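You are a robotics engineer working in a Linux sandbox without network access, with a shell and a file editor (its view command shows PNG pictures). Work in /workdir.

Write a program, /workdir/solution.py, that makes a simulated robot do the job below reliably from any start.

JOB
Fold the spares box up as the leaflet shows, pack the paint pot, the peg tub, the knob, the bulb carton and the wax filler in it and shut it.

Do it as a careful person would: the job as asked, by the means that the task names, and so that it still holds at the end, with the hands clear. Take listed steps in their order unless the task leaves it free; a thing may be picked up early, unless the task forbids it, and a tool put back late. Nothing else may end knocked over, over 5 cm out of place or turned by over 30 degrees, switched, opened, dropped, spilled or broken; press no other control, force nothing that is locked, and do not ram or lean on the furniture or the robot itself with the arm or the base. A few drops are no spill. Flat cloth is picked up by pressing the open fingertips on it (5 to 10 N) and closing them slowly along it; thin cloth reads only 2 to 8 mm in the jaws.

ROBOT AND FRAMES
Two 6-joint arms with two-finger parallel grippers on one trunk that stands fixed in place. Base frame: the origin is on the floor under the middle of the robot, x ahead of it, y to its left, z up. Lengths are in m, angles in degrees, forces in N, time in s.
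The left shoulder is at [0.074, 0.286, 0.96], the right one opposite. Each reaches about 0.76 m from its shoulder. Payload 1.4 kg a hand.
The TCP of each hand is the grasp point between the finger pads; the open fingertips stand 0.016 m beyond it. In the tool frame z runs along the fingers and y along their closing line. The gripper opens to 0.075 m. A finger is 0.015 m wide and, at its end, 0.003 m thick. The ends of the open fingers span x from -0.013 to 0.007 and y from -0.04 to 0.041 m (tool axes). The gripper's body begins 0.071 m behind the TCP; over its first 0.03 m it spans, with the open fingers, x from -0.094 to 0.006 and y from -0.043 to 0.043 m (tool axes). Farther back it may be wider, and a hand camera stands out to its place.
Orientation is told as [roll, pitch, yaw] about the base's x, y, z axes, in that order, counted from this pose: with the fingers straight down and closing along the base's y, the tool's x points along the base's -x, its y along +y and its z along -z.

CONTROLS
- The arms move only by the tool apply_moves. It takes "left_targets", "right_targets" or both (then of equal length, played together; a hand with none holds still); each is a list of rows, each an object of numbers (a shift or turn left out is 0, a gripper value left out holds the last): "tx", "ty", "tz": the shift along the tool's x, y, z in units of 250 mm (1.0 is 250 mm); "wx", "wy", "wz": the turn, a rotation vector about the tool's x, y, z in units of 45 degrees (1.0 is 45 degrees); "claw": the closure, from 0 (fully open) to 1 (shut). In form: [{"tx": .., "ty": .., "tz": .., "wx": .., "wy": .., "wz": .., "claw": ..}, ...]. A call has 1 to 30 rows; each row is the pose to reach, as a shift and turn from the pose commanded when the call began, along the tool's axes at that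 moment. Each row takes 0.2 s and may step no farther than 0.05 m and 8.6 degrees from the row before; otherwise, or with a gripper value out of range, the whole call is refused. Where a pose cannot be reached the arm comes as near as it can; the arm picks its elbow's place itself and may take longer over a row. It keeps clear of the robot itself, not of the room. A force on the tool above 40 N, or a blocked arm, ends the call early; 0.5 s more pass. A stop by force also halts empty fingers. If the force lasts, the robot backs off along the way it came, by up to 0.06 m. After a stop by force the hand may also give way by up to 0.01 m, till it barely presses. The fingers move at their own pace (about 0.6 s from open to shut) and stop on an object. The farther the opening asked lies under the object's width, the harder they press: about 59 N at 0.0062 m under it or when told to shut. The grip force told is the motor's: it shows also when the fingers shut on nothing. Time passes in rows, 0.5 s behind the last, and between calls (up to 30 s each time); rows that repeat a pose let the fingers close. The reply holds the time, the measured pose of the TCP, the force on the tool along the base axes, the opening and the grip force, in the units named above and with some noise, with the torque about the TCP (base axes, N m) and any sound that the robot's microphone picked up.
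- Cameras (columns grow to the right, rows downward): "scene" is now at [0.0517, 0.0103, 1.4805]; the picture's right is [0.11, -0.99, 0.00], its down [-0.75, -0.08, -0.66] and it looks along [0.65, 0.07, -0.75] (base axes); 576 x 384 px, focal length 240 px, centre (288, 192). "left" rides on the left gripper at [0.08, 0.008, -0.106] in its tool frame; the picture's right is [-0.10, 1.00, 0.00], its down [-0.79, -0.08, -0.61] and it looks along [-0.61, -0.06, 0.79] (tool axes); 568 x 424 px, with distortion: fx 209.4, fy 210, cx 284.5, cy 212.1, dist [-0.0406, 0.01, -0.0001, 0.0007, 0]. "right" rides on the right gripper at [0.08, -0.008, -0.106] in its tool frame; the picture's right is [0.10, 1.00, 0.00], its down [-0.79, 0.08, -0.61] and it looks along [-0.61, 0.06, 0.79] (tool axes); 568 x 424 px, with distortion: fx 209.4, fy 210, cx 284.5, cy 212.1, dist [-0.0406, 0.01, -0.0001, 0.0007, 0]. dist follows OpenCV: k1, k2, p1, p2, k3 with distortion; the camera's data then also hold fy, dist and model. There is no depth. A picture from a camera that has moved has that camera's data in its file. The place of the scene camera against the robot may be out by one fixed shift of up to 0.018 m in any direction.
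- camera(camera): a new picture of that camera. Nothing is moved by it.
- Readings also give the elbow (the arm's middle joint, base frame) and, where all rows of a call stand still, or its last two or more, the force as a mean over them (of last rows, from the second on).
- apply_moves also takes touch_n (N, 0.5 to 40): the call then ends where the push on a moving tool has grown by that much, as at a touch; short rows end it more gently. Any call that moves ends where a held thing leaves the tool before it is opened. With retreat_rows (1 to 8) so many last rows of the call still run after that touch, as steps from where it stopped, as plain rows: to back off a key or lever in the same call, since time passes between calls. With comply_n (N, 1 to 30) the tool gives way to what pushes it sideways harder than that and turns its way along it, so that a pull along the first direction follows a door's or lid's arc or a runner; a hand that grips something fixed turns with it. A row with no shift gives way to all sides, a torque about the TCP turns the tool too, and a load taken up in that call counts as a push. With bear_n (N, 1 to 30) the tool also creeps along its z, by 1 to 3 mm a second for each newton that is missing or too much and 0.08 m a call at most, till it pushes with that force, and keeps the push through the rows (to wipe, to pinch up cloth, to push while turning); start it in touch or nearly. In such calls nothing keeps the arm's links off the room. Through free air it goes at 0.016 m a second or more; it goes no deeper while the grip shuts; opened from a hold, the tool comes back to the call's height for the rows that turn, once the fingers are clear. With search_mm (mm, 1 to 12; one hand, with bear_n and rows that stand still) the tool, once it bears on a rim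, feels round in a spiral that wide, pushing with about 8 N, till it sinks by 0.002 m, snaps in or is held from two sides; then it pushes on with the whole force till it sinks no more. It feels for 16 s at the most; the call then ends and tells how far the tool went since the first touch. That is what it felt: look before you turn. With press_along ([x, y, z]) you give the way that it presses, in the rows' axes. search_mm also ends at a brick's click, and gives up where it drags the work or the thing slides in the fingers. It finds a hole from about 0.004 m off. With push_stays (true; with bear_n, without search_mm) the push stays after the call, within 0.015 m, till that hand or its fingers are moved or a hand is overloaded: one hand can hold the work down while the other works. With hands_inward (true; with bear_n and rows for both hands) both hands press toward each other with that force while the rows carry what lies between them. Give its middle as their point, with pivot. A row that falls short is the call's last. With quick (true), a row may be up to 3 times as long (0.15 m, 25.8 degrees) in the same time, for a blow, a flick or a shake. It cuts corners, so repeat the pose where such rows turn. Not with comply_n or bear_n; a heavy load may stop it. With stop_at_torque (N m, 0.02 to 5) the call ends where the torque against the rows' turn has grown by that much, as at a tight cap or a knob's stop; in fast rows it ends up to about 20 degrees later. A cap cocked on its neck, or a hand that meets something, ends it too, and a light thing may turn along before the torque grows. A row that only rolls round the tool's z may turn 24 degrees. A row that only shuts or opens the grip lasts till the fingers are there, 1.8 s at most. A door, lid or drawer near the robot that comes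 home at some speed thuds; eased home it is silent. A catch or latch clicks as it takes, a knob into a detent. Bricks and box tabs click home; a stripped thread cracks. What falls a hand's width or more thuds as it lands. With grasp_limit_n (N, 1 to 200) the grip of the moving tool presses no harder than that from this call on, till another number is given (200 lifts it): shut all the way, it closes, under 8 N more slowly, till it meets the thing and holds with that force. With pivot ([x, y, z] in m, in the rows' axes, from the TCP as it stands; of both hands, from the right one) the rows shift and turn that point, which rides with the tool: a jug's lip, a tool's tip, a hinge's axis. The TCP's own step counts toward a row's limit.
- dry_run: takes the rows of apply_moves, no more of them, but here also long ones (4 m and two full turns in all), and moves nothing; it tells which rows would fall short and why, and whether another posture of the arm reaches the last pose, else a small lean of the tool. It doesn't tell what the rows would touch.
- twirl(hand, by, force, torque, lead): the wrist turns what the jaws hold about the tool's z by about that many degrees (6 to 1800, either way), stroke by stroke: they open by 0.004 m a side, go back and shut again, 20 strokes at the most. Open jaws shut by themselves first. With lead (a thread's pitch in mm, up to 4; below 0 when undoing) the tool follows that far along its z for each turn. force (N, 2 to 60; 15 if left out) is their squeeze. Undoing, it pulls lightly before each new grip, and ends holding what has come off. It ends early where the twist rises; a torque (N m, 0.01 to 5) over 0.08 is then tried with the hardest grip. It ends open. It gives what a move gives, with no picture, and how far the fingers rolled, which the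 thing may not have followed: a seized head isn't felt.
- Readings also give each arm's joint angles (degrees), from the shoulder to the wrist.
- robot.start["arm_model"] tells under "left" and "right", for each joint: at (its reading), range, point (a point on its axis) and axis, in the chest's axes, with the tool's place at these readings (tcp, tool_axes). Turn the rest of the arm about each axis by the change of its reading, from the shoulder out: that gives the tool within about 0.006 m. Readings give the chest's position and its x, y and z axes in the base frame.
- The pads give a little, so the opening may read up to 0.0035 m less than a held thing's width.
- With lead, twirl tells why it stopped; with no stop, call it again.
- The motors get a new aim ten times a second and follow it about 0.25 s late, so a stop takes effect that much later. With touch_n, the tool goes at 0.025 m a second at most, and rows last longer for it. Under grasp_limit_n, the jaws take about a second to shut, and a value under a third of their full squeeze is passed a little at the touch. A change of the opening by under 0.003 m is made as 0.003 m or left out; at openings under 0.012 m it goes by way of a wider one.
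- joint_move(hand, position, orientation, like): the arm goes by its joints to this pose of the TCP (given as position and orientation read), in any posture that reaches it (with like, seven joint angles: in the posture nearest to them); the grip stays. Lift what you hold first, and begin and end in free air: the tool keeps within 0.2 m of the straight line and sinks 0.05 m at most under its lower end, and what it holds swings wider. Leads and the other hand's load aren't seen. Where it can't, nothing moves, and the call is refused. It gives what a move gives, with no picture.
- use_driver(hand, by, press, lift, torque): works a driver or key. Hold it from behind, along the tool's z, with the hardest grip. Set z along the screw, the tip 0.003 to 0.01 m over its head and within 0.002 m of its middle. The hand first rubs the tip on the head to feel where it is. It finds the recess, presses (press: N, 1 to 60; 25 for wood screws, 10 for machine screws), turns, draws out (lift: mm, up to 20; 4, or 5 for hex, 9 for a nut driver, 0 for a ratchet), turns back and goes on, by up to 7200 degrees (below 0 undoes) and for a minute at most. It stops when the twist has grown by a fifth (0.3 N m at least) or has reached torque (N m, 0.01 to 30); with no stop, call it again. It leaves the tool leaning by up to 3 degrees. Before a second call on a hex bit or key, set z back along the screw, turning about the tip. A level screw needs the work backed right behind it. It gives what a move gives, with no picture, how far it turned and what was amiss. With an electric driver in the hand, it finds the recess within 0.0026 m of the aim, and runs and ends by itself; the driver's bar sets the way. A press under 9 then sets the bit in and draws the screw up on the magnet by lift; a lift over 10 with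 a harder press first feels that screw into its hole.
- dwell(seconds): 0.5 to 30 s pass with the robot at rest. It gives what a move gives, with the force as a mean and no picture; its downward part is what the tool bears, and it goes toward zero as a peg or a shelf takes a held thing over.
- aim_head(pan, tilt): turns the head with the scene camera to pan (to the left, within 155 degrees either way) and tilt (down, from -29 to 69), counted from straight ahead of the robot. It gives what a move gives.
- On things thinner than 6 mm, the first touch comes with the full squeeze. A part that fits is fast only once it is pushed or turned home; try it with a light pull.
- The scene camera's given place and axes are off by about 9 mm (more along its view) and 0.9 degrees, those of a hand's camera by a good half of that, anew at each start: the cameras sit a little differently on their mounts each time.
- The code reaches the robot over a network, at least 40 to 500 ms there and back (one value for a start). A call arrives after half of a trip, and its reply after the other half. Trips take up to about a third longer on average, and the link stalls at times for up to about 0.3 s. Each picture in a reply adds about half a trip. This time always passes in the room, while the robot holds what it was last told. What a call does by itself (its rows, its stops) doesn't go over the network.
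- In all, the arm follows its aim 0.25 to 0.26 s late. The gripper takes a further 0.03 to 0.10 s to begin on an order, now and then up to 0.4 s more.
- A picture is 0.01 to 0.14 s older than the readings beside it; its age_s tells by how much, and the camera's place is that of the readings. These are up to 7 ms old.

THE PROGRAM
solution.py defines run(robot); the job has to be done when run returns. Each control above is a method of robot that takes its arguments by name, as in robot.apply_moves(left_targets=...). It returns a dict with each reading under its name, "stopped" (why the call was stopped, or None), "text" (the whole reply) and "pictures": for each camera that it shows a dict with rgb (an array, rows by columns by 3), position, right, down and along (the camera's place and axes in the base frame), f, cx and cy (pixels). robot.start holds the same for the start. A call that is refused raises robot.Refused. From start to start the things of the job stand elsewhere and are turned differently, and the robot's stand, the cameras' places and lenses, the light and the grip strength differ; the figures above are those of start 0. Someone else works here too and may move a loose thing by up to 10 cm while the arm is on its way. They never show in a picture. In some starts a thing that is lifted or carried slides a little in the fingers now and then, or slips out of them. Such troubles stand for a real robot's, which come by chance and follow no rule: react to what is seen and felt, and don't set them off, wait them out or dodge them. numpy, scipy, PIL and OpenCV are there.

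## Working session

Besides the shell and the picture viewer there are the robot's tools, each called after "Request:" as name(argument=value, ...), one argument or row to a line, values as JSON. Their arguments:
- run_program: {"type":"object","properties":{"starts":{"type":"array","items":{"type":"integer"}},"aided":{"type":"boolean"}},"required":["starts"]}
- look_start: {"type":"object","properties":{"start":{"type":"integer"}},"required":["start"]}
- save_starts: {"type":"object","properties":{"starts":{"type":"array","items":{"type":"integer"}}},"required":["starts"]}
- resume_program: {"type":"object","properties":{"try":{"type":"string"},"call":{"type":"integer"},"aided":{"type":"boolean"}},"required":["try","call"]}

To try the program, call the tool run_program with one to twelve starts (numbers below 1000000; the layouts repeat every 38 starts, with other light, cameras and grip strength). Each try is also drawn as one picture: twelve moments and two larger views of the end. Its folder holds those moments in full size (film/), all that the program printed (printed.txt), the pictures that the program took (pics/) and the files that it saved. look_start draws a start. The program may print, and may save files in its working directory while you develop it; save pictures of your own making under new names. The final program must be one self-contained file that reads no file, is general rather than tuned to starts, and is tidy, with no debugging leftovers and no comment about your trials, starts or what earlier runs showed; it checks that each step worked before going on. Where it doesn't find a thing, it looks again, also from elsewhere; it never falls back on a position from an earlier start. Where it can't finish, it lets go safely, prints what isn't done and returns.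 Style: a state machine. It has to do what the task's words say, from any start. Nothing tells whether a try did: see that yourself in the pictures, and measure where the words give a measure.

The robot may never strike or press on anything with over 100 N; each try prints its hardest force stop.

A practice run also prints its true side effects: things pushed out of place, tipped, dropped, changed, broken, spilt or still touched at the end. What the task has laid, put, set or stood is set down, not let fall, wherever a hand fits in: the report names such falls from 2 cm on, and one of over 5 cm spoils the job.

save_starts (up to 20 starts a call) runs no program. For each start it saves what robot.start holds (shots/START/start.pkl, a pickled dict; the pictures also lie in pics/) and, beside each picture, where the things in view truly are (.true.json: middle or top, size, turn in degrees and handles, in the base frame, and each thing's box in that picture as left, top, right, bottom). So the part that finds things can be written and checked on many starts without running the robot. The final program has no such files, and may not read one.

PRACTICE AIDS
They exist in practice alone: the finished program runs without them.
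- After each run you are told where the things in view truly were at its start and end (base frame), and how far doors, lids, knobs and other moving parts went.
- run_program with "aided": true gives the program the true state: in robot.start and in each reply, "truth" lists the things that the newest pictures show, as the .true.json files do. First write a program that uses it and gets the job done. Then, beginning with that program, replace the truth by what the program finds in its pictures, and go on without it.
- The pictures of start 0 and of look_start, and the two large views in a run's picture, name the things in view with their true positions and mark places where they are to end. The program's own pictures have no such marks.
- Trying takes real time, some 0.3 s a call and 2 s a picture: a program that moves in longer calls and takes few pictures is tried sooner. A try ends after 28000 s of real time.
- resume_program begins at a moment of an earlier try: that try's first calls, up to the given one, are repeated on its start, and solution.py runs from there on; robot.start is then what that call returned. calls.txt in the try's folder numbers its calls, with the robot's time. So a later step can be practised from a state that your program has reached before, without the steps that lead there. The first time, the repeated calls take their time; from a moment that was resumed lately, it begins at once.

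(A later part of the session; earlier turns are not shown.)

```bash
cd /workdir; cat src/9_job.py src/7_performer.py
```

```text
# ---------------------------------------------------------------------------------------------
# The job as a state machine: each state is a method that returns the next one
# ---------------------------------------------------------------------------------------------

# A task: a crease and the angles of it at which the task is due, its moves, and the styles in
# which these can be made, the best first.
Task = collections.namedtuple('Task', 'crease due step styles')
STANDS = 35  # from this angle on, the jaws get round a flap without a scoop


def side_task(side):
    return Task(f'{SIDE_NAME[side]} side', (-90, STANDS), partial(fold_side, side=side),
                dict(pitch=(20, 30, 8, 38, -5), along=(0, -0.04, 0.04),
                     helper_pitch=(15, 30, 0, 40), helper_along=(0, 0.035, -0.045)))


def ear_task(side, end, due=(-90, 60)):
    return Task(f'{SIDE_NAME[side]} {end} ear', due, partial(fold_ear, side=side, end=end),
                dict(pitch=(0, 10, -10, 20, -20), helper_pitch=(20,)))


def lid_flap_task(name):
    return Task(name, (-90, STANDS), partial(fold_lid_flap, name=name),
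                dict(pitch=(30, 38, 20), share=(1, 0),
                     holder=(('front', 0), ('front', 20), ('side', 5), ('side', -10))))


def further_task(name, least):
    return Task(name, (STANDS, least), partial(fold_further, name=name),
                dict(side=(LEFT, RIGHT), pitch=(30, 20, 38, 10)))


# The leaflet's steps in their order; the tasks within one step are free.
LEAFLET = [
    {f'{name} further': further_task(name, 62) for name in ('left side', 'right side')},
    {f'{name} side': side_task(side) for side, name in SIDE_NAME.items()},
    {f'{name} {end} ear': ear_task(side, end)
     for side, name in SIDE_NAME.items() for end in ('front', 'back')},
    {'front wall': Task('front wall', (-90, 18), raise_front_wall,
                        dict(side=(LEFT, RIGHT), slide=(0.09, 0.05, 0.12), pitch=(-15,)))},
    {'inner wall': Task('inner wall', None, roll_front_wall,
                        dict(side=(RIGHT, LEFT), lean=(10, 0, 20), helper_pitch=(0, -15, 15)))},
    {name: lid_flap_task(name) for name in ('lid flap', 'left lid wing', 'right lid wing')},
    {f'{name} further': further_task(name, least)
     for name, least in (('lid flap', 55), ('left lid wing', 78), ('right lid wing', 78))},
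    {f'{name} back ear further': ear_task(side, 'back', (60, 74)) for side, name in SIDE_NAME.items()},
    {'back wall': Task('back wall', (-90, 25), raise_back_wall,
                       dict(side=(LEFT, RIGHT), pitch=(20, 30), lean=(0, 20), along=(0.04,)))},
    {'packing': Task(None, None, reach_into_box,
                     dict(side=(RIGHT, LEFT), pitch=(10, 25), heading=(0, 45)))},
    {'shutting': Task('lid', (-90, 160), shut_lid,
                      dict(side=(LEFT, RIGHT), pitch=(25, 35, 15), lean=(10, 20, 0)))},
    {'pressing': Task('lid', (160, 174), press_lid,
                      dict(side=(LEFT, RIGHT), pitch=(20, 35), lean=(10, 30)))}]
TASKS = {name: task for step in LEAFLET for name, task in step.items()}
LAST_STEPS = LEAFLET[-4:]  # all that can still be done once the lid has left the table
MOST_TRIES, MOST_SETBACKS = 9, 40


class Job:
    def __init__(self, robot):
        self.rig = Rig(robot)
        self.room = self.planner = self.do = self.packer = None
        self.due = self.task = self.style = self.just_folded = None
        self.tries = collections.Counter()

    def run(self, state):
        while state:
            try:
                state = state()
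            except Setback as setback:
                print(f'Setback: {setback}.')
                self.tries['setbacks'] += 1
                state = self.recover if self.tries['setbacks'] < MOST_SETBACKS else self.give_up

    def survey(self):
        """Clear the view, and find the blank, the table's edges and what else stands there."""
        rig = self.rig
        for side, arm in rig.arms.items():
            x, y, _ = rig.pose(side)[:3, 3]
            bearing = np.degrees(np.arctan2(y - arm.foot[1], 0.25))
            lifted = shift(max(x, 0.3), y, 0.3) @ turn(Z, bearing) @ leaning(side, pitch=30)
            rig.swing(side, [arm.joints_for(lifted), arm.joints_for(parked_pose(side))], FULL_GAP)
        rig.aim_head(HEAD_PANS[self.tries['setbacks'] % len(HEAD_PANS)])
        rig.scene_error, rig.colours = np.eye(4), {}
        picture = rig.picture()
        blank, poses, _ = fit_box(search_blank(picture), [picture],
                                  np.r_[0.02, 0.02, 4, FIXED_CREASES], [(0.012, 0.015)],
                                  (0.02, 0.02, 0.01, 0.006, 0.003, 0.003))
        found, expected = agreement(blank, [picture], poses).sum(1)
        if found < max(60, 0.7 * expected):
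            raise Setback('the flat blank is not to be seen')
        rig.scene_error, picture.pose = inv(picture.pose) @ poses[0], poses[0]
        rig.colours[None] = picture.card_colours(blank)
        self.room = Room(picture, blank)
        self.planner = Planner(rig, self.room)
        self.do = Performer(rig, self.planner, blank)
        self.packer = Packer(self.do)
        for name in SPARES:
            self.packer.find(name, [picture], 0.2)
        return self.calibrate

    def calibrate(self):
        """Let each hand see the blank from all sides, to learn where the hands truly are."""
        rig, blank, sightings, fingertips = self.rig, self.do.box, [], {}
        for side in rig.arms:
            pictures = []
            for pose in self.planner.calibration_views(side, blank):
                self.do.travel(side, pose, FULL_GAP)
                pictures.append(rig.picture(side))
                sighting = sight_blank(pictures[-1], blank)
                if sighting:
                    sightings.append((side, pictures[-1], *sighting))
                    if sum(seen[0] == side for seen in sightings) == 1:
                        calibrate(rig, sightings, fingertips)
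            self.do.leave(side)
            colours = [picture.colours for by, picture, *_ in sightings if by == side]
            if len(colours) < 5:
                raise Setback('the blank was not seen often enough')
            fingertips[side], rig.colours[side] = fingertip_pixels(pictures), np.median(colours, 0)
        picture = rig.picture()
        found, expected = agreement(blank, [picture], [picture.pose]).sum(1)
        if found < 0.7 * expected:
            raise Setback('the blank was moved')
        calibrate(rig, sightings, fingertips)
        self.due = []
        return self.inspect

    def inspect(self):
        """See how far the job has got, and take up the first step that is not done."""
        pictures = self.do.inspect(self.just_folded)
        self.just_folded = None
        if self.do.box.raised_lid() < 75:
            self.packer.take_stock(pictures)
        for step in LAST_STEPS if self.do.box.raised_lid() > 25 else LEAFLET:
            self.due = [name for name in step if self.is_due(name)]
            if self.due:
                return self.position
        print('Done: the box is folded, packed and shut.')
        return None

    def is_due(self, name):
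        box, task = self.do.box, TASKS[name]
        if name == 'packing':
            return len(self.packer.packed) < len(SPARES)
        if name == 'inner wall':
            return not box.is_locked(name)
        if name.endswith('front ear') and box.raised_front() > 25:
            return False
        angle = box.raised_lid() if task.crease == 'lid' else box.angles[task.crease]
        return task.due[0] <= angle < task.due[1]

    def best_task(self, plan):
        """Of the tasks that are due, the first with ample room, or else the one with the most."""
        plans = []
        for name in self.due:
            plans.append((*plan(TASKS[name].step, TASKS[name].styles, self.do.box), name))
            if plans[-1][0] > AMPLE - 0.008:
                break
        return max(plans, key=lambda plan: plan[0])

    def position(self):
        """Slide the box to where both arms can do one of the tasks that are due."""
        room, _, self.style, self.task = self.best_task(
            partial(self.planner.choose, places=place_of(self.do.box.pose)[None]))
        if room < ENOUGH:
            slides = Slides(self.planner, self.do.box)
            best, place, _, task = self.best_task(partial(self.planner.best_place, slides=slides))
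            count = self.tries[task, 'slide']
            worth_it = best - room > 0.004 + 0.002 * count or room < SCANT < best
            if worth_it and count < 2 * MOST_TRIES:
                self.tries[task, 'slide'] += 1
                self.do.slide(slides.path(place))
                return self.inspect
        if self.style is None:
            return self.give_up
        return self.pack if self.task == 'packing' else self.fold

    def fold(self):
        """Make one fold; the next look at the box tells whether it has held."""
        self.tries[self.task] += 1
        if self.tries[self.task] > MOST_TRIES:
            return self.give_up
        self.just_folded = TASKS[self.task].crease
        self.planner.tried[TASKS[self.task].step, *self.style.values()] += 1
        TASKS[self.task].step(self.do, **self.style)
        return self.inspect

    def pack(self):
        """Move one spare into the box, or nearer to it."""
        if self.packer.missing():
            return self.seek
        name, plan = next_transfer(self.planner, self.do.box, self.packer.packed, self.style['side'])
        self.tries[name] += 1
        if self.tries[name] > 2 * MOST_TRIES:
            return self.give_up
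        self.packer.transfer(name, plan)
        return self.inspect

    def seek(self):
        """Look all over the table for what is missing: with the head, then with each hand."""
        def all_found(picture):
            return all([self.packer.find(name, [picture]) for name in self.packer.missing()])

        self.tries['seeking'] += 1
        rig = self.rig
        for side, view in self.packer.search_views():
            self.do.travel(side, view, FULL_GAP)
            found = all_found(rig.picture(side))
            self.do.leave(side)
            if found:
                break
        else:
            for pan in HEAD_PANS[::-1]:
                rig.aim_head(pan)
                all_found(rig.picture())
        if self.tries['seeking'] > 2 * MOST_TRIES or self.packer.missing():
            return self.give_up
        return self.pack

    def recover(self):
        """Let go of everything and draw back."""
        if self.due is None:
            return self.survey
        if self.task == 'inner wall' and self.do.heard('click'):
            self.do.expect(TRAY)
        self.do.withdraw()
        return self.inspect

    def give_up(self):
        """Let go of everything, and tell what is left to do."""
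        if self.due is None:
            print('Not done: anything, as the blank was not found.')
            return None
        self.do.withdraw()
        print('Not done:', ', '.join(name for name in TASKS if self.is_due(name)))
        return None


def run(robot):
    job = Job(robot)
    job.run(job.survey)
# ---------------------------------------------------------------------------------------------
# Carrying the steps out
# ---------------------------------------------------------------------------------------------

class Performer:
    """Carries steps out with the rig, and keeps track of the box."""

    def __init__(self, rig, planner, box):
        self.rig, self.planner, self.box = rig, planner, box

    def angle(self, name):
        return self.box.angles[name]

    def expect(self, angles):
        self.box = self.box.changed(angles)

    def move(self, side, poses, gap=None, step=0.02):
        self.rig.move(side, self.box.pose @ np.array(poses), gap, step)

    def travel(self, side, pose, gap=None, **load):
        """Take a hand through free air to a pose in the work frame."""
        rig, goal = self.rig, self.rig.arms[side].nearest_joints(pose)
        rig.swing(side, self.planner.route(side, rig.joints(side), goal, rig.joints(-side), self.box,
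                                           **load), gap)

    def reach(self, side, pose, gap):
        self.travel(side, self.box.pose @ pose, gap)

    def leave(self, side):
        if norm(vector_from(inv(self.rig.pose(side)) @ parked_pose(side))) > 0.06:
            self.travel(side, parked_pose(side), FULL_GAP)

    def higher_first(self):
        return sorted(SIDE_NAME, key=lambda side: -self.rig.pose(side)[2, 3])

    def withdraw(self):
        """Ease off, let go, draw back and park. A hand that is stopped tries again later."""
        rig = self.rig
        for side in SIDE_NAME:
            with contextlib.suppress(Setback):
                rig.move(side, [rig.pose(side)])
        for side in SIDE_NAME:
            if rig.grips(side):
                with contextlib.suppress(Setback):
                    rig.jaws(side, rig.gap(side) + 0.022)
        for back, aside in ((0.04, 0), (0, 0), (0, 0.04)):
            for side in self.higher_first():
                clear = shift(y=aside * side) @ backed(rig.pose(side), back)
                if rig.pose(side)[2, 3] < (0.15 if back else 0.06):
                    with contextlib.suppress(Setback):
                        rig.move(side, [clear, raised(clear, 0.06)], step=0.012)
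        for side in self.higher_first() * 2:
            with contextlib.suppress(Setback):
                self.leave(side)

    def tip(self, side):
        return (inv(self.box.pose) @ self.rig.pose(side))[:3, 3]

    def arrived(self, side, pose, within):
        if norm(self.tip(side) - pose[:3, 3]) > within:
            raise Setback(f'the {SIDE_NAME[side]} hand has slipped off the card')

    def table_offset(self, side, pose):
        """Press lightly on the table, and tell how much higher than in this pose the hand stays."""
        self.press(side, raised(pose, -0.003), 2)
        return np.clip(self.tip(side)[2] - pose[2, 3], -0.002, 0.008)

    def wait(self, seconds):
        self.rig.wait(seconds)

    def jaws(self, side, gap, force=200):
        return self.rig.jaws(side, gap, force)

    def heard(self, sound):
        """Whether there was such a sound since the hands last came clear."""
        return sound in self.rig.sounds

    def grip(self, side, reads):
        gap = self.rig.jaws(side, 0.0)
        if not reads[0] < gap < reads[1]:
            raise Setback(f'the jaws read {gap * 1000:.0f} mm where they should hold the card')

    def aims(self, side, poses, forces):
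        """Where to aim a hand for it to push with these forces at these poses of the box frame."""
        forces = np.array(forces) @ self.box.pose[:3, :3].T
        return [self.rig.arms[side].pushing(self.box.pose @ pose, force) for pose, force in zip(poses, forces)]

    def push(self, side, poses, forces, step=0.01):
        self.rig.move(side, self.aims(side, poses, forces), step=step)

    def press(self, side, pose, force):
        self.push(side, [pose], [-force * Z], 0.005)

    def follower(self, side):
        """The box gives with the hand that holds or backs it. Returns a function that notes this."""
        rest, held = self.box.pose, self.rig.pose(side)

        def follow():
            now = self.rig.pose(side)
            turned = np.degrees(vector_from(now @ inv(held))[5]) * self.rig.grips(side)
            self.box = self.box.changed(
                pose=shift(*(now - held)[:2, 3]) @ turn(Z, turned, held[:3, 3]) @ rest)
        return follow

    def lever(self, side, path, stride, most):
        """Follow a path against a crease, with no more than so many newtons. The arms are soft:
        the hand is led on from where it has got to."""
        path = np.array(path)
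        points = path[:, :3, 3]
        lengths = np.r_[0, np.cumsum(norm(np.diff(points, axis=0), axis=1))]
        tangents = unit(np.gradient(points, axis=0))
        follow, force, last = self.follower(-side), 0.0, -stride
        while True:
            follow()
            at = norm(points - self.tip(side), axis=1).argmin()
            if lengths[-1] - lengths[at] < (stride if force > most else stride / 4):
                return
            if force > most:
                raise Setback('the card does not give way')
            gain, last = (lengths[at] - last) / stride, max(last, lengths[at])
            force = max(0.0, force + np.interp(gain, (0.2, 0.9, 2), (1, 0, -1.5)))
            ahead = min(np.searchsorted(lengths, lengths[at] + stride), len(path) - 1)
            self.push(side, [path[ahead]], [force * tangents[(at + ahead) // 2]], 0.015)

    def steer(self, side, path, most):
        """Bring the fingertips to each pose in turn, against springy card, by aiming beyond it:
        by so much at the most, or more towards the lid."""
        follow, lead = self.follower(-side), np.zeros(3)
        for pose in path:
            for _ in range(4):
                self.move(side, [shift(*lead) @ pose], step=0.008)
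                follow()
                miss = pose[:3, 3] - self.tip(side)
                lead = np.clip(lead + 0.8 * miss, -most, [0.03, most, most])
                if norm(miss) < 0.002:
                    break

    def skim(self, side, path):
        """Move just over the table, where a rubbing fingertip would dig in and jam. The height is
        put right after each short step. Returns how much higher than the path the hand is aimed."""
        rise = 0.0
        for pose in path:
            self.move(side, [raised(pose, rise)])
            rise = np.clip(rise + 0.8 * (pose[2, 3] - self.tip(side)[2]), -0.004, 0.01)
        return rise

    def sink(self, side, pose):
        """Lower the hand against friction, no harder than it takes to get to the pose."""
        for force in range(0, 12, 2):
            self.press(side, pose, force)
            if self.tip(side)[2] < pose[2, 3] + 0.001:
                break
        self.move(side, [pose])

    def pinch(self, side, gap):
        """Squeeze and ease off, over and over, till the jaws come this close. Tells if they did."""
        for _ in range(12):
            if self.jaws(side, 0.0) < gap and self.rig.grip_force(side) > 42:
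                return True
            self.jaws(side, self.rig.gap(side) + 0.004)
        return False

    def look(self, side):
        """Find the box again as this hand sees it, just before the hand goes for it."""
        pictures = [self.rig.picture(side), self.rig.picture()]
        sighting = Sighting(self.box, pictures, (OWN_CAMERA, OTHER_CAMERA), 0.35)
        moved = distance_between(place_of(sighting.box.pose), place_of(self.box.pose))
        if moved > 0.03 or sighting.share < (0.4 if moved < 0.008 else 0.55):
            raise Setback('the box is not where it was')
        self.box = sighting.box

    def inspect(self, doubtful=None):
        """Find the box and how far its creases are folded, and park the hands. Returns pictures."""
        order = self.higher_first()
        for views in (watching_pose, facing_pose):
            pictures = []
            for side in order:
                self.travel(side, views(side), FULL_GAP)
            for side in order:
                pictures.append(self.rig.picture(side))
                self.leave(side)
            pictures.insert(0, self.rig.picture())
            sighting = find_box(self.box, pictures, doubtful)
            if sighting.share > 0.62:
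                self.box, self.rig.sounds = sighting.box, ''
                self.planner.room.update(pictures[0], self.box)
                return pictures
        raise Setback('the box is not to be seen')

    def slide(self, path):
        """Slide the box along a path of places, as far as the hands can without a new hold."""
        holds, reads, path = self.planner.slide_holds(self.box, path)
        for side, hold in holds.items():
            if reads:
                take(self, side, hold, 0.04, reads)
            else:
                self.reach(side, off_edge(side, hold, 0.05), FULL_GAP)
                self.look(side)
        path += (place_of(self.box.pose) - path[0]) * np.linspace(1, 0, len(path))[:, None]
        shifts = inv(self.box.pose) @ placed(*path.T)
        if reads:
            self.move(side, shifts @ hold, step=0.015)
            self.box = self.box.changed(pose=placed(*path[-1]))
            let_go(self, side, hold)
        else:
            self.slide_blank(holds, shifts)

    def slide_blank(self, holds, shifts):
        """Carry the flat blank over the table between the pads of both hands, each aimed ahead by
        what it lags. A fingertip that digs in is aimed higher, and one that floats lower."""
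        for side, hold in holds.items():
            meet_edge(self, side, hold, [0.5])
        levels = {side: self.tip(side)[2] for side in holds}
        leads = {side: np.zeros(3) for side in holds}
        for pose in self.box.pose @ np.array([*shifts, shifts[-1]]):
            self.box = self.box.changed(pose=pose)
            self.rig.move_together({
                side: self.aims(side, [shift(*leads[side]) @ hold], [[0, -4 * side, -1.5]])
                for side, hold in holds.items()}, step=0.012)
            misses = {side: hold[:3, 3] - self.tip(side) for side, hold in holds.items()}
            if misses[LEFT][1] - misses[RIGHT][1] > 0.015:  # a finger has ridden up on the card
                break
            sideways = (misses[LEFT][1] + misses[RIGHT][1]) / 2
            for side, lead in leads.items():
                digs, floats = self.rig.upward_force(side) - 5, self.tip(side)[2] - levels[side]
                rise = min(0.001 * digs, 0.006) if digs > 0 else -np.clip(floats - 0.001, 0, 0.003)
                lead[:] = np.clip(lead + [0.5 * misses[side][0], 0.5 * sideways, rise], -0.03, 0.03)
        self.rig.move_together({
            side: self.box.pose @ [off_edge(side, hold, height) for height in (0.004, 0.06)]
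            for side, hold in holds.items()}, step=0.01)
```

```bash
cd /workdir; cat src/5_plan.py
```

```text
# ---------------------------------------------------------------------------------------------
# Planning: where the box has to lie for a step, and how the arms get to their poses
# ---------------------------------------------------------------------------------------------

AMPLE, ENOUGH, SCANT = 0.028, 0.012, 0.002  # room to spare
PLACES = np.array(list(itertools.product(span(0.27, 0.55, 0.02), span(-0.16, 0.28, 0.02),
                                         span(-48, 104, 4))))
NEARBY = np.array(list(itertools.product(span(-0.02, 0.02, 0.005), span(-0.02, 0.02, 0.005),
                                         span(-8, 8, 2))))


def leaning(side, lean=0.0, pitch=0.0, yaw=0.0):
    """A hand that leans out to one side, its fingers pitched forward, turned about their line."""
    return turn(X, -side * lean) @ turn(Y, -pitch) @ turn(Z, yaw) @ DOWN


def parked_pose(side):
    """Out of the scene camera's view of the table."""
    return shift(0.275, 0.455 * side, 0.315) @ turn(Z, 35 * side) @ leaning(side, pitch=35)


def watching_pose(side):
    """Out of the way, with the hand's camera on the place where the box is worked on."""
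    return shift(0.36, 0.03 + 0.27 * side, 0.27) @ turn(Z, -60 * side) @ leaning(side, pitch=25)


def facing_pose(side):
    """Another view of that place, from nearer the robot."""
    return shift(0.34, 0.03 + 0.17 * side, 0.3) @ turn(Z, -25 * side) @ leaning(side, pitch=35)


def distance_between(places, place):
    change = places - place
    return np.hypot(change[..., 0], change[..., 1]) + 0.003 * abs(change[..., 2])


class Rehearsal:
    """Takes the place of a Performer to note the poses that a step needs, in the box frame."""

    def __init__(self, box):
        self.box = box.changed(pose=np.eye(4))
        self.hands, self.gaps, self.moments = {}, {}, []

    def angle(self, name):
        return self.box.angles[name]

    def expect(self, angles):
        self.box = self.box.changed(angles)

    def move(self, side, poses, gap=None, step=None):
        self.gaps[side] = self.gaps.get(side, FULL_GAP) if gap is None else gap
        self.moments += [(side, pose, self.gaps[side], self.hands.get(-side))
                         for pose in poses[:-1:3] + poses[-1:]]
        self.hands[side] = poses[-1]

    def reach(self, side, pose, gap):
        self.move(side, [pose], gap)

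    def leave(self, side):
        self.hands.pop(side, None)

    def tip(self, side):
        return self.hands[side][:3, 3]

    def table_offset(self, side, pose):
        return 0.0

    def jaws(self, side, gap, force=None):
        self.gaps[side] = gap

    def grip(self, side, reads):
        self.gaps[side] = reads[1]

    def heard(self, sound):
        return True

    def pinch(self, side, gap):
        return True

    def push(self, side, poses, forces, step=None):
        self.move(side, poses)

    def lever(self, side, path, stride, most):
        self.move(side, path[::4] + path[-1:])

    def steer(self, side, path, most):
        self.move(side, path)

    def skim(self, side, path):
        self.move(side, path)
        return 0.0

    def press(self, side, pose, force=None):
        self.move(side, [pose])

    def _pass(self, *arguments, **options):
        """What happens without a change of pose needs no rehearsal."""

    look = wait = arrived = _pass
    sink = press


class Slides:
    """The roomiest ways along which the box can be slid from where it lies."""

    SCALE = np.array([1, 1, 0.005])  # a degree's turn moves the lid's end by about so much

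    def __init__(self, planner, box):
        self.room_at = lambda places: planner.box_room(box, placed(*places.T))
        self.nodes = np.vstack([place_of(box.pose), PLACES])
        self.tree = cKDTree(self.nodes * self.SCALE)
        room = self.room_at(self.nodes)
        self.tolls = self.toll(room)
        lengths, near = self.tree.query(self.tree.data, 27)
        costs = (lengths * (self.tolls[:, None] + self.tolls[near]) / 2).ravel()
        graph = csr_matrix((costs, near.ravel(), np.arange(0, near.size + 1, 27)))
        self.costs, before = dijkstra(graph, False, 0, return_predecessors=True)
        self.before = before = np.maximum(before, 0)
        self.worst = np.where(room < room[0], room, AMPLE)
        while before.any():
            self.worst, before = np.minimum(self.worst, self.worst[before]), before[before]

    @staticmethod
    def toll(room):
        return 1 + (np.maximum(0.055 - room, 0) / 0.02) ** 4

    def last_nodes(self, places):
        lengths, near = self.tree.query(places * self.SCALE, 8)
        best = (self.costs[near] + 1.5 * lengths * self.tolls[near]).argmin(1)
        return near[np.arange(len(places)), best]

    def narrowest(self, places):
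        """The least room on the way to each place, where that is less than the box has now."""
        return self.worst[self.last_nodes(places)]

    def path(self, goal, count=17):
        """Evenly spaced places from the box's own to the goal."""
        def lengths(places):
            return norm(np.diff(places, axis=0) * self.SCALE, axis=1)

        nodes = list(self.last_nodes(goal[None]))
        while nodes[-1]:
            nodes.append(self.before[nodes[-1]])
        corners = np.vstack([self.nodes[nodes[::-1]], goal])
        along = np.r_[0, np.cumsum(lengths(corners))]
        path = np.stack([np.interp(np.linspace(0, along[-1], count), along, values)
                         for values in corners.T], 1)
        paths = [np.linspace(corners[0], goal, count)]
        for _ in range(6):
            path = np.vstack([path[0], (path[:-2] + 2 * path[1:-1] + path[2:]) / 4, goal])
            paths.append(path)
        return min(paths, key=lambda path: lengths(path) @ self.toll(self.room_at(path[1:])))


class Planner:
    def __init__(self, rig, room):
        self.arms, self.camera_seats, self.room = rig.arms, rig.camera_seats, room
        self.tried = collections.Counter()  # how often each step has been made in each style

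    def box_room(self, box, poses):
        """How much room the box has, folded as it is, at each of these poses."""
        points = carry(poses, box.changed(pose=np.eye(4)).edges()[0][::4])
        floor = carry(poses, BLANK.corners[0])
        on_table = np.minimum(Room.read(self.room.on_table, points).min(-1) + 0.075,
                              Room.read(self.room.on_table, floor).min(-1) + 0.015)
        beside = self.room.clearance(points, np.zeros(points.shape[-2]))
        return np.minimum(on_table, 1.5 * np.minimum(beside, points[..., 0].min(-1) - BEAM_FACE))

    def arm_room(self, side, poses, other_poses, hand=hand_balls(0.05)):
        """How much room an arm has at each of these poses, beside the other arm at its own."""
        joints, room = self.arms[side].reach(poses)
        balls = self.arms[side].balls(joints)
        other_balls = self.arms[-side].balls(self.arms[-side].reach(other_poses)[0])
        middles = carry(poses, hand[:, :3])
        over_table = np.where(middles[..., 2] < 0.008, Room.read(self.room.on_table, middles), 1)
        return np.min([room, trunk_clearance(*balls) - 0.004, self.room.from_tall(*balls),
                       ball_clearance(*balls, *other_balls) - 0.008,
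                       self.room.clearance(middles, hand[:, 3]), over_table.min(-1)], 0)

    def step_room(self, moments, poses, room, least):
        """The least room during a step, for the box at each pose; exact only above `least`."""
        room = np.minimum(room, AMPLE)
        mixed = sorted(enumerate(moments), key=lambda entry: entry[0] % 7)
        for thorough, (_, (side, hand, gap, other)) in itertools.product((False, True), mixed):
            alive = np.flatnonzero(room > least)
            if not len(alive):
                break
            if thorough:
                beside = parked_pose(-side) if other is None else poses[alive] @ other
                found = self.arm_room(side, poses[alive] @ hand, beside, hand_balls(gap))
            else:
                found = self.arms[side].reach(poses[alive] @ hand)[1]
            room[alive] = np.minimum(room[alive], found)
        return room

    def choose(self, step, styles, box, places, on_the_way=AMPLE):
        """The best of these places and styles for a step: its room, the place and the style."""
        poses = placed(*places.T)
        free = np.minimum(self.box_room(box, poses), on_the_way)
        effort = 0.012 * distance_between(places, place_of(box.pose))
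        best = (-0.02, -0.02, places[0], None)
        for ranks in sorted(itertools.product(*(range(len(ways)) for ways in styles.values())), key=sum):
            style = {name: ways[rank] for (name, ways), rank in zip(styles.items(), ranks)}
            doubt = 0.005 * self.tried[step, *style.values()]
            cost = effort + 0.0012 * sum(ranks) + doubt
            if best[0] + cost.min() < AMPLE:
                rehearsal = Rehearsal(box)
                step(rehearsal, **style)
                room = self.step_room(rehearsal.moments, poses, free, best[0] + cost)
                k = (room - cost).argmax()
                if room[k] - cost[k] > best[0]:
                    best = (room[k] - cost[k], room[k] - doubt, places[k], style)
        return best[1:]

    def best_place(self, step, styles, box, slides):
        """Where and how a step is best made: on a coarse grid, then on a fine one round that."""
        def best_of(places):
            return self.choose(step, styles, box, places, slides.narrowest(places))

        room, place, style = best_of(PLACES[PLACES[:, 2] % 8 == 0])
        return best_of(place + NEARBY) if room < AMPLE - 0.008 else (room, place, style)

    def calibration_views(self, side, blank, count=8):
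        """Hand poses, as unlike as may be, from which the hand's camera sees most of the blank."""
        arm = self.arms[side]
        x, y, z, lean, pitch, yaw = np.random.default_rng(0).uniform(
            [0.25, -0.15, 0.09, -50, -10, -100], [0.52, 0.28, 0.22, 50, 45, 100], (6000, 6)).T
        poses = np.concatenate([[raised(watching_pose(side), 0.0), shift(0.36, 0.15 * side, 0.28) @ leaning(side, pitch=25)],
                                shift(x, y, z) @ leaning(side, lean, pitch, yaw)])
        marks = carry(blank.pose, np.array(list(itertools.product((-0.17, -0.07, 0.07, 0.26), (-0.12, 0.12), [0]))))
        right, down, along = np.moveaxis(carry(inv(poses @ self.camera_seats[side]), marks), -1, 0)
        seen = ((abs(right) < 1.25 * along) & (abs(down) < 0.95 * along)).sum(-1)
        good = ((seen >= 7) & (self.arm_room(side, poses, parked_pose(-side)) > 0.035)
                & (carry(poses, HAND_BALLS[:, :3])[..., 2].min(-1) > 0.11))
        good[:2] = True
        poses = poses[good]
        joints, chosen = arm.reach(poses)[0], [1, 0]
        apart = norm((joints[:, None] - joints) * [1.5, 1.5, 1.5, 1, 1, 0.7], axis=-1)
        while len(chosen) < count:
            chosen.append(apart[chosen].min(0).argmax())
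        tour = [chosen.pop(0)]
        while chosen:
            tour.append(chosen.pop(apart[tour[-1], chosen].argmin()))
        return poses[tour]

    def keeping_hold(self, side, hold, box, path, pad):
        """For how many places of a path a hand can keep a hold on the box, and how good it is."""
        poses, hand = placed(*path.T), hand_balls(FULL_GAP if pad else 0.04)
        room = np.min([self.arm_room(side, poses @ pose, parked_pose(-side), hand)
                       for pose in (backed(hold, 0.06), off_edge(side, hold, 0) if pad else hold)], 0)
        body = carry(box.pose @ hold, HAND_BALLS[:, :3])
        room = np.minimum.accumulate(room * (box.clearance(body, HAND_BALLS[:, 3]) > 0.012))
        count = int((room > SCANT).sum())
        worth = min(room[count - 1], AMPLE)
        if pad:
            ways = unit(np.gradient((poses @ hold)[:, :3, 3], axis=0))
            worth -= 0.025 * max(0.1, self.arms[side].digging(poses @ hold, ways).max())
        return count, worth

    def slide_holds(self, box, path):
        """What leads the box farthest along a path: one hand on a wall, or else both hands on the
        blank's edges. Returns the holds, what the jaws should read, and the path as far as that."""
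        def best(side, holds, pad):
            rated = [self.keeping_hold(side, hold, box, path, pad) for hold in holds]
            rank = max(range(len(holds)), key=lambda k: (rated[k][0], rated[k][1] - 3e-4 * k))
            return *rated[rank], holds[rank]

        options = []
        for (holds, reads), side in itertools.product(wall_holds(box), SIDE_NAME):
            count, worth, hold = best(side, holds, False)
            options.append((count, worth, {side: hold}, reads))
        for along in () if options else (0.04, 0, 0.09, -0.05, -0.1):
            styles = list(itertools.product((10, 25, -20), (15, 0, 30, -15, -30)))
            counts, worths, holds = zip(*(
                best(side, [pad_on_edge(side, along, pitch, twist=twist) for twist, pitch in styles], True)
                for side in SIDE_NAME))
            options.append((min(counts), min(worths) - 0.02 * abs(along - 0.04), dict(zip(SIDE_NAME, holds)), None))
        count, _, holds, reads = max(options, key=lambda option: option[:2])
        if count < 3:
            raise Setback('no hand can slide the box')
        return holds, reads, path[:count]

    def route(self, side, start, goal, other_joints, box, load=np.zeros((0, 4))):
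        """Joint angles that lead an arm from start to goal, clear of everything."""
        arm = self.arms[side]
        other = self.arms[-side].balls(other_joints)
        hand = np.vstack([hand_balls(FULL_GAP), load])

        def room(joints):
            balls = arm.balls(joints)
            middles = carry(arm.true_pose(joints), hand[:, :3])
            return np.min([trunk_clearance(*balls), ball_clearance(*balls, *other),
                           self.room.from_tall(*balls), self.room.clearance(middles, hand[:, 3]),
                           box.clearance(middles, hand[:, 3]),
                           (middles[..., 2] - hand[:, 3]).min(-1)], 0)

        def via(pose):
            return np.clip(arm.reach(pose)[0], JOINT_RANGE[0] + 4, JOINT_RANGE[1] - 4)

        ends = [[[]] + [[via(shift(x, 0, z) @ arm.true_pose(end))]
                        for x, z in ((0, 0.05), (0, 0.11), (0.04, 0.17))] for end in (start, goal)]
        middles = [[], [via(raised(watching_pose(side), 0.04))]]
        routes = [first + middle + last + [goal]
                  for first, middle, last in itertools.product(ends[0], middles, ends[1])]
        routes.sort(key=lambda route: abs(np.diff([start] + route, axis=0))[:, :5].sum())
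        at_ends, rated = room(np.array([start, goal])), []
        for route in routes:
            joints = np.vstack([np.linspace(a, b, 14) for a, b in zip([start] + route, route)])
            places = arm.links(joints)[-1][:, :3, 3]
            from_ends = norm(places - places[[0, -1], None], axis=-1)
            wanted = np.minimum((at_ends[:, None] - 0.003 + 0.1 * from_ends).min(0), 0.025)
            rated.append((room(joints) - wanted).min())
            if rated[-1] >= 0:
                break
        return routes[int(np.argmax(rated))]
```

```bash
cd /workdir; cat src/5b_packplan.py src/8_packer.py src/3b_spares.py; cat dev/ed.py
```

```text
# ---------------------------------------------------------------------------------------------
# Planning the packing
# ---------------------------------------------------------------------------------------------

HOLDS = list(itertools.product((10, 0, 20, -15, 30, 38, 45, 52), (0, 10, -10)))  # pitch and lean
HEADINGS = np.arange(-180, 180, 15.0)
OVER_WALL = 0.075  # how high a spare's underside is carried
INSIDE = np.array([[-0.048, -0.088], [0.066, 0.088]])  # what the lid's flap and wings leave free
Transfer = collections.namedtuple('Transfer', 'worth room side heading hold goal')


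def reach_into_box(do, side, pitch, heading):
    """What packing asks of the box's place: a hand gets to each spare's slot."""
    for spare in SPARES.values():
        pose = shift(*spare.slot) @ turn(Z, heading * spare.round) @ spare.hold(pitch, 0)
        do.move(side, [raised(pose, OVER_WALL), pose])


def free_slots(name, taken):
    """Free poses for a spare in the box frame, the nearest to its own slot first, and their costs."""
    spare = SPARES[name]
    offsets = np.array(list(itertools.product(span(-0.1, 0.1, 0.005), span(-0.16, 0.16, 0.01), (0, 90))))
    costs = abs(offsets) @ [0.1, 0.1, 5e-5 + spare.round]
    poses = raised(placed(*(offsets + [*spare.slot, 0]).T), CARD)
    hull = carry(poses, spare.hull)
    free = ((hull[..., :2] > INSIDE[0]) & (hull[..., :2] < INSIDE[1])).all((-1, -2)) & (costs < 1)
    for other, pose in taken.items():
        free[free] = SPARES[other].clearance(pose, hull[free], 0) > 0.006
    order = np.flatnonzero(free)[costs[free].argsort()]
    return poses[order], costs[order]


class PackPlan:
    """How one spare gets from where it stands into the box, or else to a handier spot."""

    def __init__(self, planner, box, packed, name):
        self.planner, self.box, self.packed = planner, box, packed
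        self.name, self.spare = name, SPARES[name]
        self.start = planner.room.spares[name]
        self.room = copy.copy(planner.room)
        self.room.spares = ({other: pose for other, pose in planner.room.spares.items() if other != name}
                            | {other: box.pose @ pose for other, pose in packed.items()})
        self.holds = np.array([self.spare.hold(*hold) for hold in HOLDS])
        self.hold_costs = abs(np.array(HOLDS) - [10, 0]) @ [1e-4, 4e-4]

    def hand_room(self, side, poses, gap):
        """The room of a hand that comes down to each pose; fingers need less than the rest."""
        room = self.planner.arms[side].reach(np.stack([poses, raised(poses, OVER_WALL)]))[1].min(0)
        alive, hand = room > 0, hand_balls(gap)
        middles, radii = carry(poses[alive], hand[:, :3]), hand[:, 3]
        fingers = np.arange(len(hand)) < 2 * len(FINGER_BALLS)
        middles[..., fingers, 2] = np.maximum(middles[..., fingers, 2], 0.018) + 0.004
        body = self.planner.arm_room(side, poses[alive], parked_pose(-side), HAND_BALLS)
        off_table = (middles[..., 2] - radii)[..., ~fingers].min(-1)
        radii = radii - 0.008 * fingers
        room[alive] = np.min([room[alive], body, off_table, self.box.clearance(middles, radii),
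                              self.room.clearance(middles, radii)], 0)
        return np.minimum(room, AMPLE - 0.008)

    def slots(self):
        """Poses in the box that leave room for the spares to come, and their costs."""
        def leaves_room(pose):
            taken = self.packed | {self.name: pose}
            for name in sorted(SPARES.keys() - taken.keys(), key=lambda name: -SPARES[name].length):
                poses = free_slots(name, taken)[0]
                if not len(poses):
                    return False
                taken[name] = poses[0]
            return True

        poses, costs = free_slots(self.name, self.packed)
        some = [k for k in range(len(poses)) if k < 3 or k % (1 + len(poses) // 14) == 0]
        some = [k for k in some if leaves_room(poses[k])] or some
        return self.box.pose @ poses[some], costs[some]

    def spots(self, side):
        """Free poses on the table from which this arm can pack, and their costs."""
        points = MAP_POINTS[54:130:6, ::6].reshape(-1, 3)
        free = np.minimum(Room.read(self.room.on_table, points) - 0.02, Room.read(self.room.to_board, points))
        for things in (self.room, self.box):
            free = np.minimum(free, things.clearance(points[:, None] + 0.03 * Z, np.zeros(1)) * 1.6)
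        far = norm(points - self.planner.arms[side].foot * [1, 1, 0], axis=1)
        costs = 0.15 * np.maximum(abs(far - 0.37) - 0.05, 0) + 0.01 * norm(points - self.start[:3, 3], axis=1)
        costs[(free < 0.047) | (self.box.clearance(points[:, None], np.zeros(1)) < 0.06)] = 1
        order = costs.argsort()[:16:2]
        return shift(*points[order].T), costs[order]

    def best(self, side, goals, costs, headings):
        """The best transfer by this arm to one of these poses, turned by one of these headings."""
        askew = abs(wrap(HEADINGS, 180)) * (not self.spare.round)
        picks = self.hand_room(side, self.start @ turn(Z, HEADINGS)[:, None] @ self.holds, self.spare.gap)
        pick_worth = picks - np.where(askew > 46, 1, 2e-4 * askew)[:, None]
        pick_worth += 0.01 * self.planner.arms[side].reach(self.start @ turn(Z, HEADINGS) @ self.holds[0])[1][:, None]
        holds = np.argsort(self.hold_costs - pick_worth.max(0))[:8]
        goals = (goals[:, None] @ turn(Z, headings)).reshape(-1, 4, 4)
        lays = self.hand_room(side, goals[:, None] @ self.holds[holds], self.spare.width + 0.012)
        lay_worth = lays - np.repeat(costs, len(headings))[:, None]
        lay_worth += 0.01 * self.planner.arms[side].reach(goals @ self.holds[0])[1][:, None]
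        plans = []
        for column, hold in enumerate(holds):
            pick, lay = pick_worth[:, hold].argmax(), lay_worth[:, column].argmax()
            room = min(picks[pick, hold], lays[lay, column])
            worth = pick_worth[pick, hold] + lay_worth[lay, column] + room - self.hold_costs[hold]
            plans.append(Transfer(worth, room, side, HEADINGS[pick], self.holds[hold], goals[lay]))
        return max(plans, key=lambda plan: plan.worth)

    def into_box(self, side):
        slots = self.slots()
        if not len(slots[0]):
            raise Setback('there is no room left in the box')
        return self.best(side, *slots, HEADINGS if self.spare.round else np.array([0.0, 180.0]))

    def nearer(self, side, packer):
        return self.best(side, *self.spots(packer), HEADINGS)


def next_transfer(planner, box, packed, packer):
    """The spare to move next and how: straight into the box if any can go there with ease."""
    names = sorted(planner.room.spares, key=lambda name: norm(
        planner.room.spares[name][:2, 3] - planner.arms[packer].foot[:2]))
    plans, options = {name: PackPlan(planner, box, packed, name) for name in names}, []
    for direct in (True, False):
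        for name, side in itertools.product(names, (packer, -packer)):
            transfer = plans[name].into_box(side) if direct else plans[name].nearer(side, packer)
            if direct or norm((transfer.goal - plans[name].start)[:2, 3]) > 0.08:
                options.append((name, transfer))
                if transfer.room > ENOUGH and transfer.worth > 2.5 * ENOUGH:
                    return options[-1]
    return max(options, key=lambda option: option[1].worth)


class Packer:
    """Keeps track of the spares, and moves them."""

    def __init__(self, do):
        self.do, self.rig, self.room = do, do.rig, do.planner.room
        self.packed = {}  # their poses in the box frame
        self.last_known = dict.fromkeys(SPARES, MAP_POINTS[self.room.board].mean(0))

    def where(self, name):
        return self.do.box.pose @ self.packed[name] if name in self.packed else self.room.spares[name]

    def missing(self):
        return [name for name in SPARES if name not in self.packed | self.room.spares]

    def forget(self, name, last_known):
        self.packed.pop(name, None)
        self.room.spares.pop(name, None)
        self.last_known[name] = last_known

    def note(self, name, pose):
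        self.forget(name, pose[:3, 3])
        if in_box(self.do.box, pose[None, :3, 3])[0]:
            self.packed[name] = inv(self.do.box.pose) @ pose
        else:
            self.room.spares[name] = pose

    def find(self, name, pictures, within=2.0, rise=0.0):
        """Look for a spare, first of all where it was. Tells whether it was seen."""
        spare, room = SPARES[name], self.room
        last = self.where(name)[:3, 3] if name in self.packed else self.last_known[name]
        away = norm((MAP_POINTS - last)[..., :2], axis=-1)
        likely = (room.on_table > 0) & (room.to_tall > 0.02) | (room.to_board < 0.02)
        weights = (likely & (away < within) & (MAP_POINTS[..., 0] > BEAM_FRONT)) / (1 + (away / 0.15) ** 2)
        floors = np.where(in_box(self.do.box, MAP_POINTS), CARD, room.board * BOARD_HEIGHT)
        pose, share = spare.fit(pictures, spare.search(pictures, floors, weights), rise)
        if share > SEEN_SHARE:
            self.note(name, pose)
        return share > SEEN_SHARE

    def take_stock(self, pictures):
        """See where each spare is now. One counts as packed only while it is seen in the box."""
        for name in SPARES:
            seen = any(self.find(name, [picture], 0.14) for picture in pictures)
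            if name in self.packed and not seen:
                self.forget(name, self.where(name)[:3, 3])

    def search_views(self):
        """Hands and their poses from which to see the table, the nearest to the missing first."""
        views = [(side, turn(Z, -side * bearing, arm.foot) @ shift(arm.foot[0] + out, arm.foot[1], 0.2)
                  @ leaning(side, pitch=pitch))
                 for side, arm in self.rig.arms.items() for bearing in range(-20, 61, 20)
                 for out, pitch in ((0.33, 0), (0.5, 30))]
        views = [(side, view) for side, view in views
                 if self.do.planner.arm_room(side, view, parked_pose(-side)) > ENOUGH]
        last = self.last_known[self.missing()[0]]
        return sorted(views, key=lambda view: norm(view[1][:3, 3] - last))

    def look_closely(self, name, side, grasp):
        """See a spare from beside and from above the grasp. Tells whether it was seen."""
        above = raised(backed(grasp, 0.02), 0.065)
        aside = raised(above, 0.03) @ shift(y=np.array([0.09, -0.09, 0.05, -0.05]))
        room = self.do.planner.arm_room(side, aside, parked_pose(-side))
        balls = hand_balls(FULL_GAP)
        room = np.minimum(room, self.do.box.clearance(carry(aside, balls[:, :3]), balls[:, 3]))
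        pictures = []
        for view in (aside[np.minimum(room, ENOUGH).argmax()], above):
            self.do.travel(side, view, FULL_GAP)
            pictures.append(self.rig.picture(side))
        planned = self.where(name)
        if not self.find(name, pictures[1:], 0.14):
            return False
        return norm((self.where(name) - planned)[:2, 3]) > 0.04 or self.find(name, pictures, 0.03, 0.018)

    def holds(self, side, spare):
        return 0.55 * spare.width < self.rig.gap(side) < spare.width + 0.006

    def set_down(self, side, spare, pose):
        """Lower a spare till it stands, let go and rise."""
        rig = self.rig
        rig.move(side, [raised(pose, 0.015)], step=0.012)
        for depth in span(0, 0.028, 0.004):
            rig.move(side, [raised(pose, -depth)], step=0.005)
            height = rig.pose(side)[2, 3] - pose[2, 3]
            if height > 0.005 - depth:
                break
        rig.move(side, [raised(pose, height - 0.002)])
        rig.jaws(side, rig.gap(side) + 0.014, spare.squeeze)
        rig.move(side, [raised(pose, OVER_WALL)], step=0.015)

    def transfer(self, name, plan):
        """Move a spare as planned, unless a close look shows that it stands otherwise."""
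        rig, spare, side, planned = self.rig, SPARES[name], plan.side, self.where(name)
        if not self.look_closely(name, side, planned @ turn(Z, plan.heading) @ plan.hold):
            self.forget(name, planned[:3, 3])
            return
        seen = self.where(name)
        turned = wrap(place_of(seen)[2] - place_of(planned)[2], 180) * (not spare.round)
        if norm((seen - planned)[:2, 3]) > 0.025 or abs(turned) > 20:
            return
        grasp = shift(*seen[:3, 3]) @ turn(Z, place_of(planned)[2] + turned + plan.heading) @ plan.hold
        lifted = raised(grasp, OVER_WALL - seen[2, 3])
        rig.move(side, [raised(grasp, 0.045)], spare.gap)
        rig.move(side, [grasp, grasp], step=0.01)
        rig.jaws(side, 0.0, spare.squeeze)
        if not self.holds(side, spare):
            raise Setback(f'the jaws missed the {name}')
        goal, box = plan.goal, self.do.box
        load = np.c_[carry(inv(plan.hold), spare.hull[::2]), np.zeros(len(spare.hull[::2]))]
        self.forget(name, seen[:3, 3])
        try:
            rig.move(side, [lifted], step=0.012)
            self.do.travel(side, raised(goal @ plan.hold, OVER_WALL), load=load)
            if in_box(box, goal[None, :3, 3])[0]:
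                self.do.look(side)
                goal = self.do.box.pose @ inv(box.pose) @ goal
            self.set_down(side, spare, goal @ plan.hold)
            self.note(name, goal)
        except Setback:
            self.forget(name, rig.pose(side)[:3, 3])
            rig.wait(1)
            if self.holds(side, spare) and rig.grip_force(side) > 3:
                rig.move(side, [raised(rig.pose(side), max(0, lifted[2, 3] - rig.pose(side)[2, 3]))])
                self.do.travel(side, lifted, load=load)
                self.set_down(side, spare, grasp)
                self.note(name, seen)
            raise


# ---------------------------------------------------------------------------------------------
# The spares
# ---------------------------------------------------------------------------------------------

SEEN_SHARE = 0.45  # so much of a spare's top has to show its colour


class Spare:
    """A spare's shape, the grip that it stands, its place in the box and its colour.

    Its frame is the middle of its underside, with x along its length. Each border (a, b, c) of
    its colour asks for a * redness + b * warmth > c, both counted from those of the card.
    """

    def __init__(self, squeeze, slot, borders, rings=None, size=None):
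        self.squeeze, self.slot, self.borders, self.round = squeeze, slot, borders, bool(rings)
        if rings:
            self.hull = np.array([(radius * cos, radius * sin, height) for radius, height in rings
                                  for cos, sin in map(cos_sin, range(0, 360, 30))])
        else:
            self.hull = size * np.array(list(itertools.product((-0.5, 0, 0.5), (-0.5, 0.5), (0, 1))))
        self.length, self.width, self.height = np.ptp(self.hull, axis=0)
        self.gap = min(FULL_GAP, self.width + 0.038)

    def clearance(self, pose, middles, radii):
        """How far balls (..., balls, 3) are from the spare at this pose."""
        local = carry(inv(pose), middles)
        corner = self.round * self.width / 2
        beside = abs(local[..., :2]) - [self.length / 2 - corner, self.width / 2 - corner]
        beside = np.maximum(norm(np.maximum(beside, 0), axis=-1) - corner, 0)
        return (np.hypot(beside, np.maximum(local[..., 2] - self.height, 0)) - radii).min(-1)

    def coloured(self, picture):
        """For each pixel, from 0 to 1, whether it has the spare's colour."""
        red, warm = picture.redness - picture.colours[2], picture.warmth - picture.colours[0]
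        inside = np.min([(a * red + b * warm - c) / np.hypot(a, b) for a, b, c in self.borders], 0)
        lit = np.clip((picture.light - picture.colours[1] + 1.8) / 0.6, 0.3, 1)
        return (np.clip(0.5 + inside / 0.04, 0, 1) * lit * ~picture.fingers).astype(np.float32)

    def evidence(self, picture, pose):
        """For each pixel: 1 if it has the spare's colour, -1 if one from round about the spare."""
        own = self.coloured(picture)
        inner, outer = (picture.silhouette(carry(pose, self.hull + grown * np.sign(self.hull) * [1, 1, 0]))
                        for grown in (0.012, 0.035))
        bins = tuple(np.int32(np.clip(image / 0.015 + 50, 0, 149))
                     for image in (picture.redness, picture.warmth))
        around = outer & ~inner & ~picture.fingers & (own < 0.2)
        counts = np.zeros((150, 150), np.float32)
        np.add.at(counts, (bins[0][around], bins[1][around]), 1 / max(around.sum(), 1))
        usual = np.clip(cv2.GaussianBlur(counts, (0, 0), 1.3)[bins] / 0.0015, 0, 1)
        return ((own + (1 - own) * (0.5 - 1.5 * usual)) * ~picture.fingers).astype(np.float32)

    def search(self, pictures, floors, weights):
        """The likeliest pose, given maps of what the spare may stand on and of where to expect it."""
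        chart = 0
        for picture in pictures:
            pixels = picture.project(MAP_POINTS + (floors + 0.75 * self.height)[..., None] * Z)
            chart = chart + sample(self.coloured(picture), pixels) * picture.shows(pixels)
        chart = cv2.GaussianBlur(chart, (0, 0), 2) - 0.8 * cv2.GaussianBlur(chart, (0, 0), 7)
        best = (chart * weights).argmax()
        return shift(*MAP_POINTS.reshape(-1, 3)[best, :2], floors.flat[best])

    def fit(self, pictures, pose, rise=0.0):
        """The pose that suits the pictures, up to `rise` above or below this one, and how much
        of the spare's top has its colour there. The top counts twice: labels are lower down."""
        def totals(images):
            return [np.cumsum(image, 1, dtype=np.float32) for image in images]

        def pose_at(place):
            return raised(placed(*place[:3]), pose[2, 3] + rise * np.tanh(place[3]))

        def shares(row_sums, place, hull):
            points = carry(pose_at(place), hull)
            return np.array([picture.sum_over(sums, points)
                             for picture, sums in zip(pictures, row_sums)]) / areas

        def misfit(place):
            both = shares(evidence, place, self.hull) + shares(evidence, place, top)
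            return 0.03 * place[3] ** 2 - np.average(both, weights=np.sqrt(areas))

        top = np.maximum(self.hull, [-1, -1, 0.65 * self.height])
        whole = totals(np.ones(picture.light.shape) for picture in pictures)
        place, areas = np.r_[place_of(pose), 0.0], 1.0
        areas = np.maximum(shares(whole, place, top), 1)
        for _ in range(2):
            evidence = totals(self.evidence(picture, pose_at(place)) for picture in pictures)
            start = min((place + [0, 0, yaw, 0] for yaw in range(0, 180, 15)), key=misfit)
            simplex = start + np.vstack([np.zeros(4), np.diag([0.005, 0.005, 10, 0.3])])
            place = minimize(misfit, start, method='Nelder-Mead',
                             options=dict(initial_simplex=simplex, xatol=0.3, fatol=3e-4)).x
        own = totals(self.coloured(picture) for picture in pictures)
        return pose_at(place), shares(own, place, top).max()

    def hold(self, pitch, lean):
        """A hand's pose on the spare, its open fingertips just clear of what the spare stands on."""
        pose = leaning(LEFT, lean, pitch) @ shift(0.003, 0, 0.01)
        corners = np.array(list(itertools.product((0.007, -0.01), (self.gap / 2, -self.gap / 2), [0])))
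        return raised(pose, 0.2 * self.height + 0.001 - carry(pose, corners)[:, 2].min())


SPARES = {
    'paint pot': Spare(25, (0.043, 0.055), [(0, -1, 0.38), (-1, 0, 0.2)],
                       rings=[(0.018, 0), (0.018, 0.036)]),
    'peg tub': Spare(20, (0.015, -0.006), [(1, 1, 0.15), (1, -0.2, 0.03), (-0.6, 1, -0.08)],
                     rings=[(0.021, 0), (0.021, 0.027)]),
    'knob': Spare(25, (0.048, -0.06), [(-2.75, 1, 0.15), (1, 0.4, -0.22)],
                  rings=[(0.008, 0), (0.015, 0.017), (0.015, 0.022), (0.008, 0.028)]),
    'bulb carton': Spare(10, (-0.016, 0.055), [(-1, -0.2, 0.25), (0.3, 1, -0.36)],
                         size=(0.052, 0.034, 0.032)),
    'wax filler': Spare(12, (-0.011, -0.06), [(1, -1, 0.27), (1, 0, 0.0)],
                        size=(0.068, 0.022, 0.02))}


def sub(f,a,b,n=1):
    f=[x for x in __import__('glob').glob('/workdir/src/%s_*.py'%f)][0] if '/' not in f else f
    s=open(f).read(); assert s.count(a)>=1,(f,a)
    if n==1: assert s.count(a)==1,(f,a,s.count(a))
    open(f,'w').write(s.replace(a,b))
def between(f,a,b,new):
    f=[x for x in __import__('glob').glob('/workdir/src/%s_*.py'%f)][0] if '/' not in f else f
    s=open(f).read(); assert s.count(a)==1,(f,a,s.count(a)); i=s.index(a); j=s.index(b,i+1) if b else len(s)
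    open(f,'w').write(s[:i]+new+s[j:])
```

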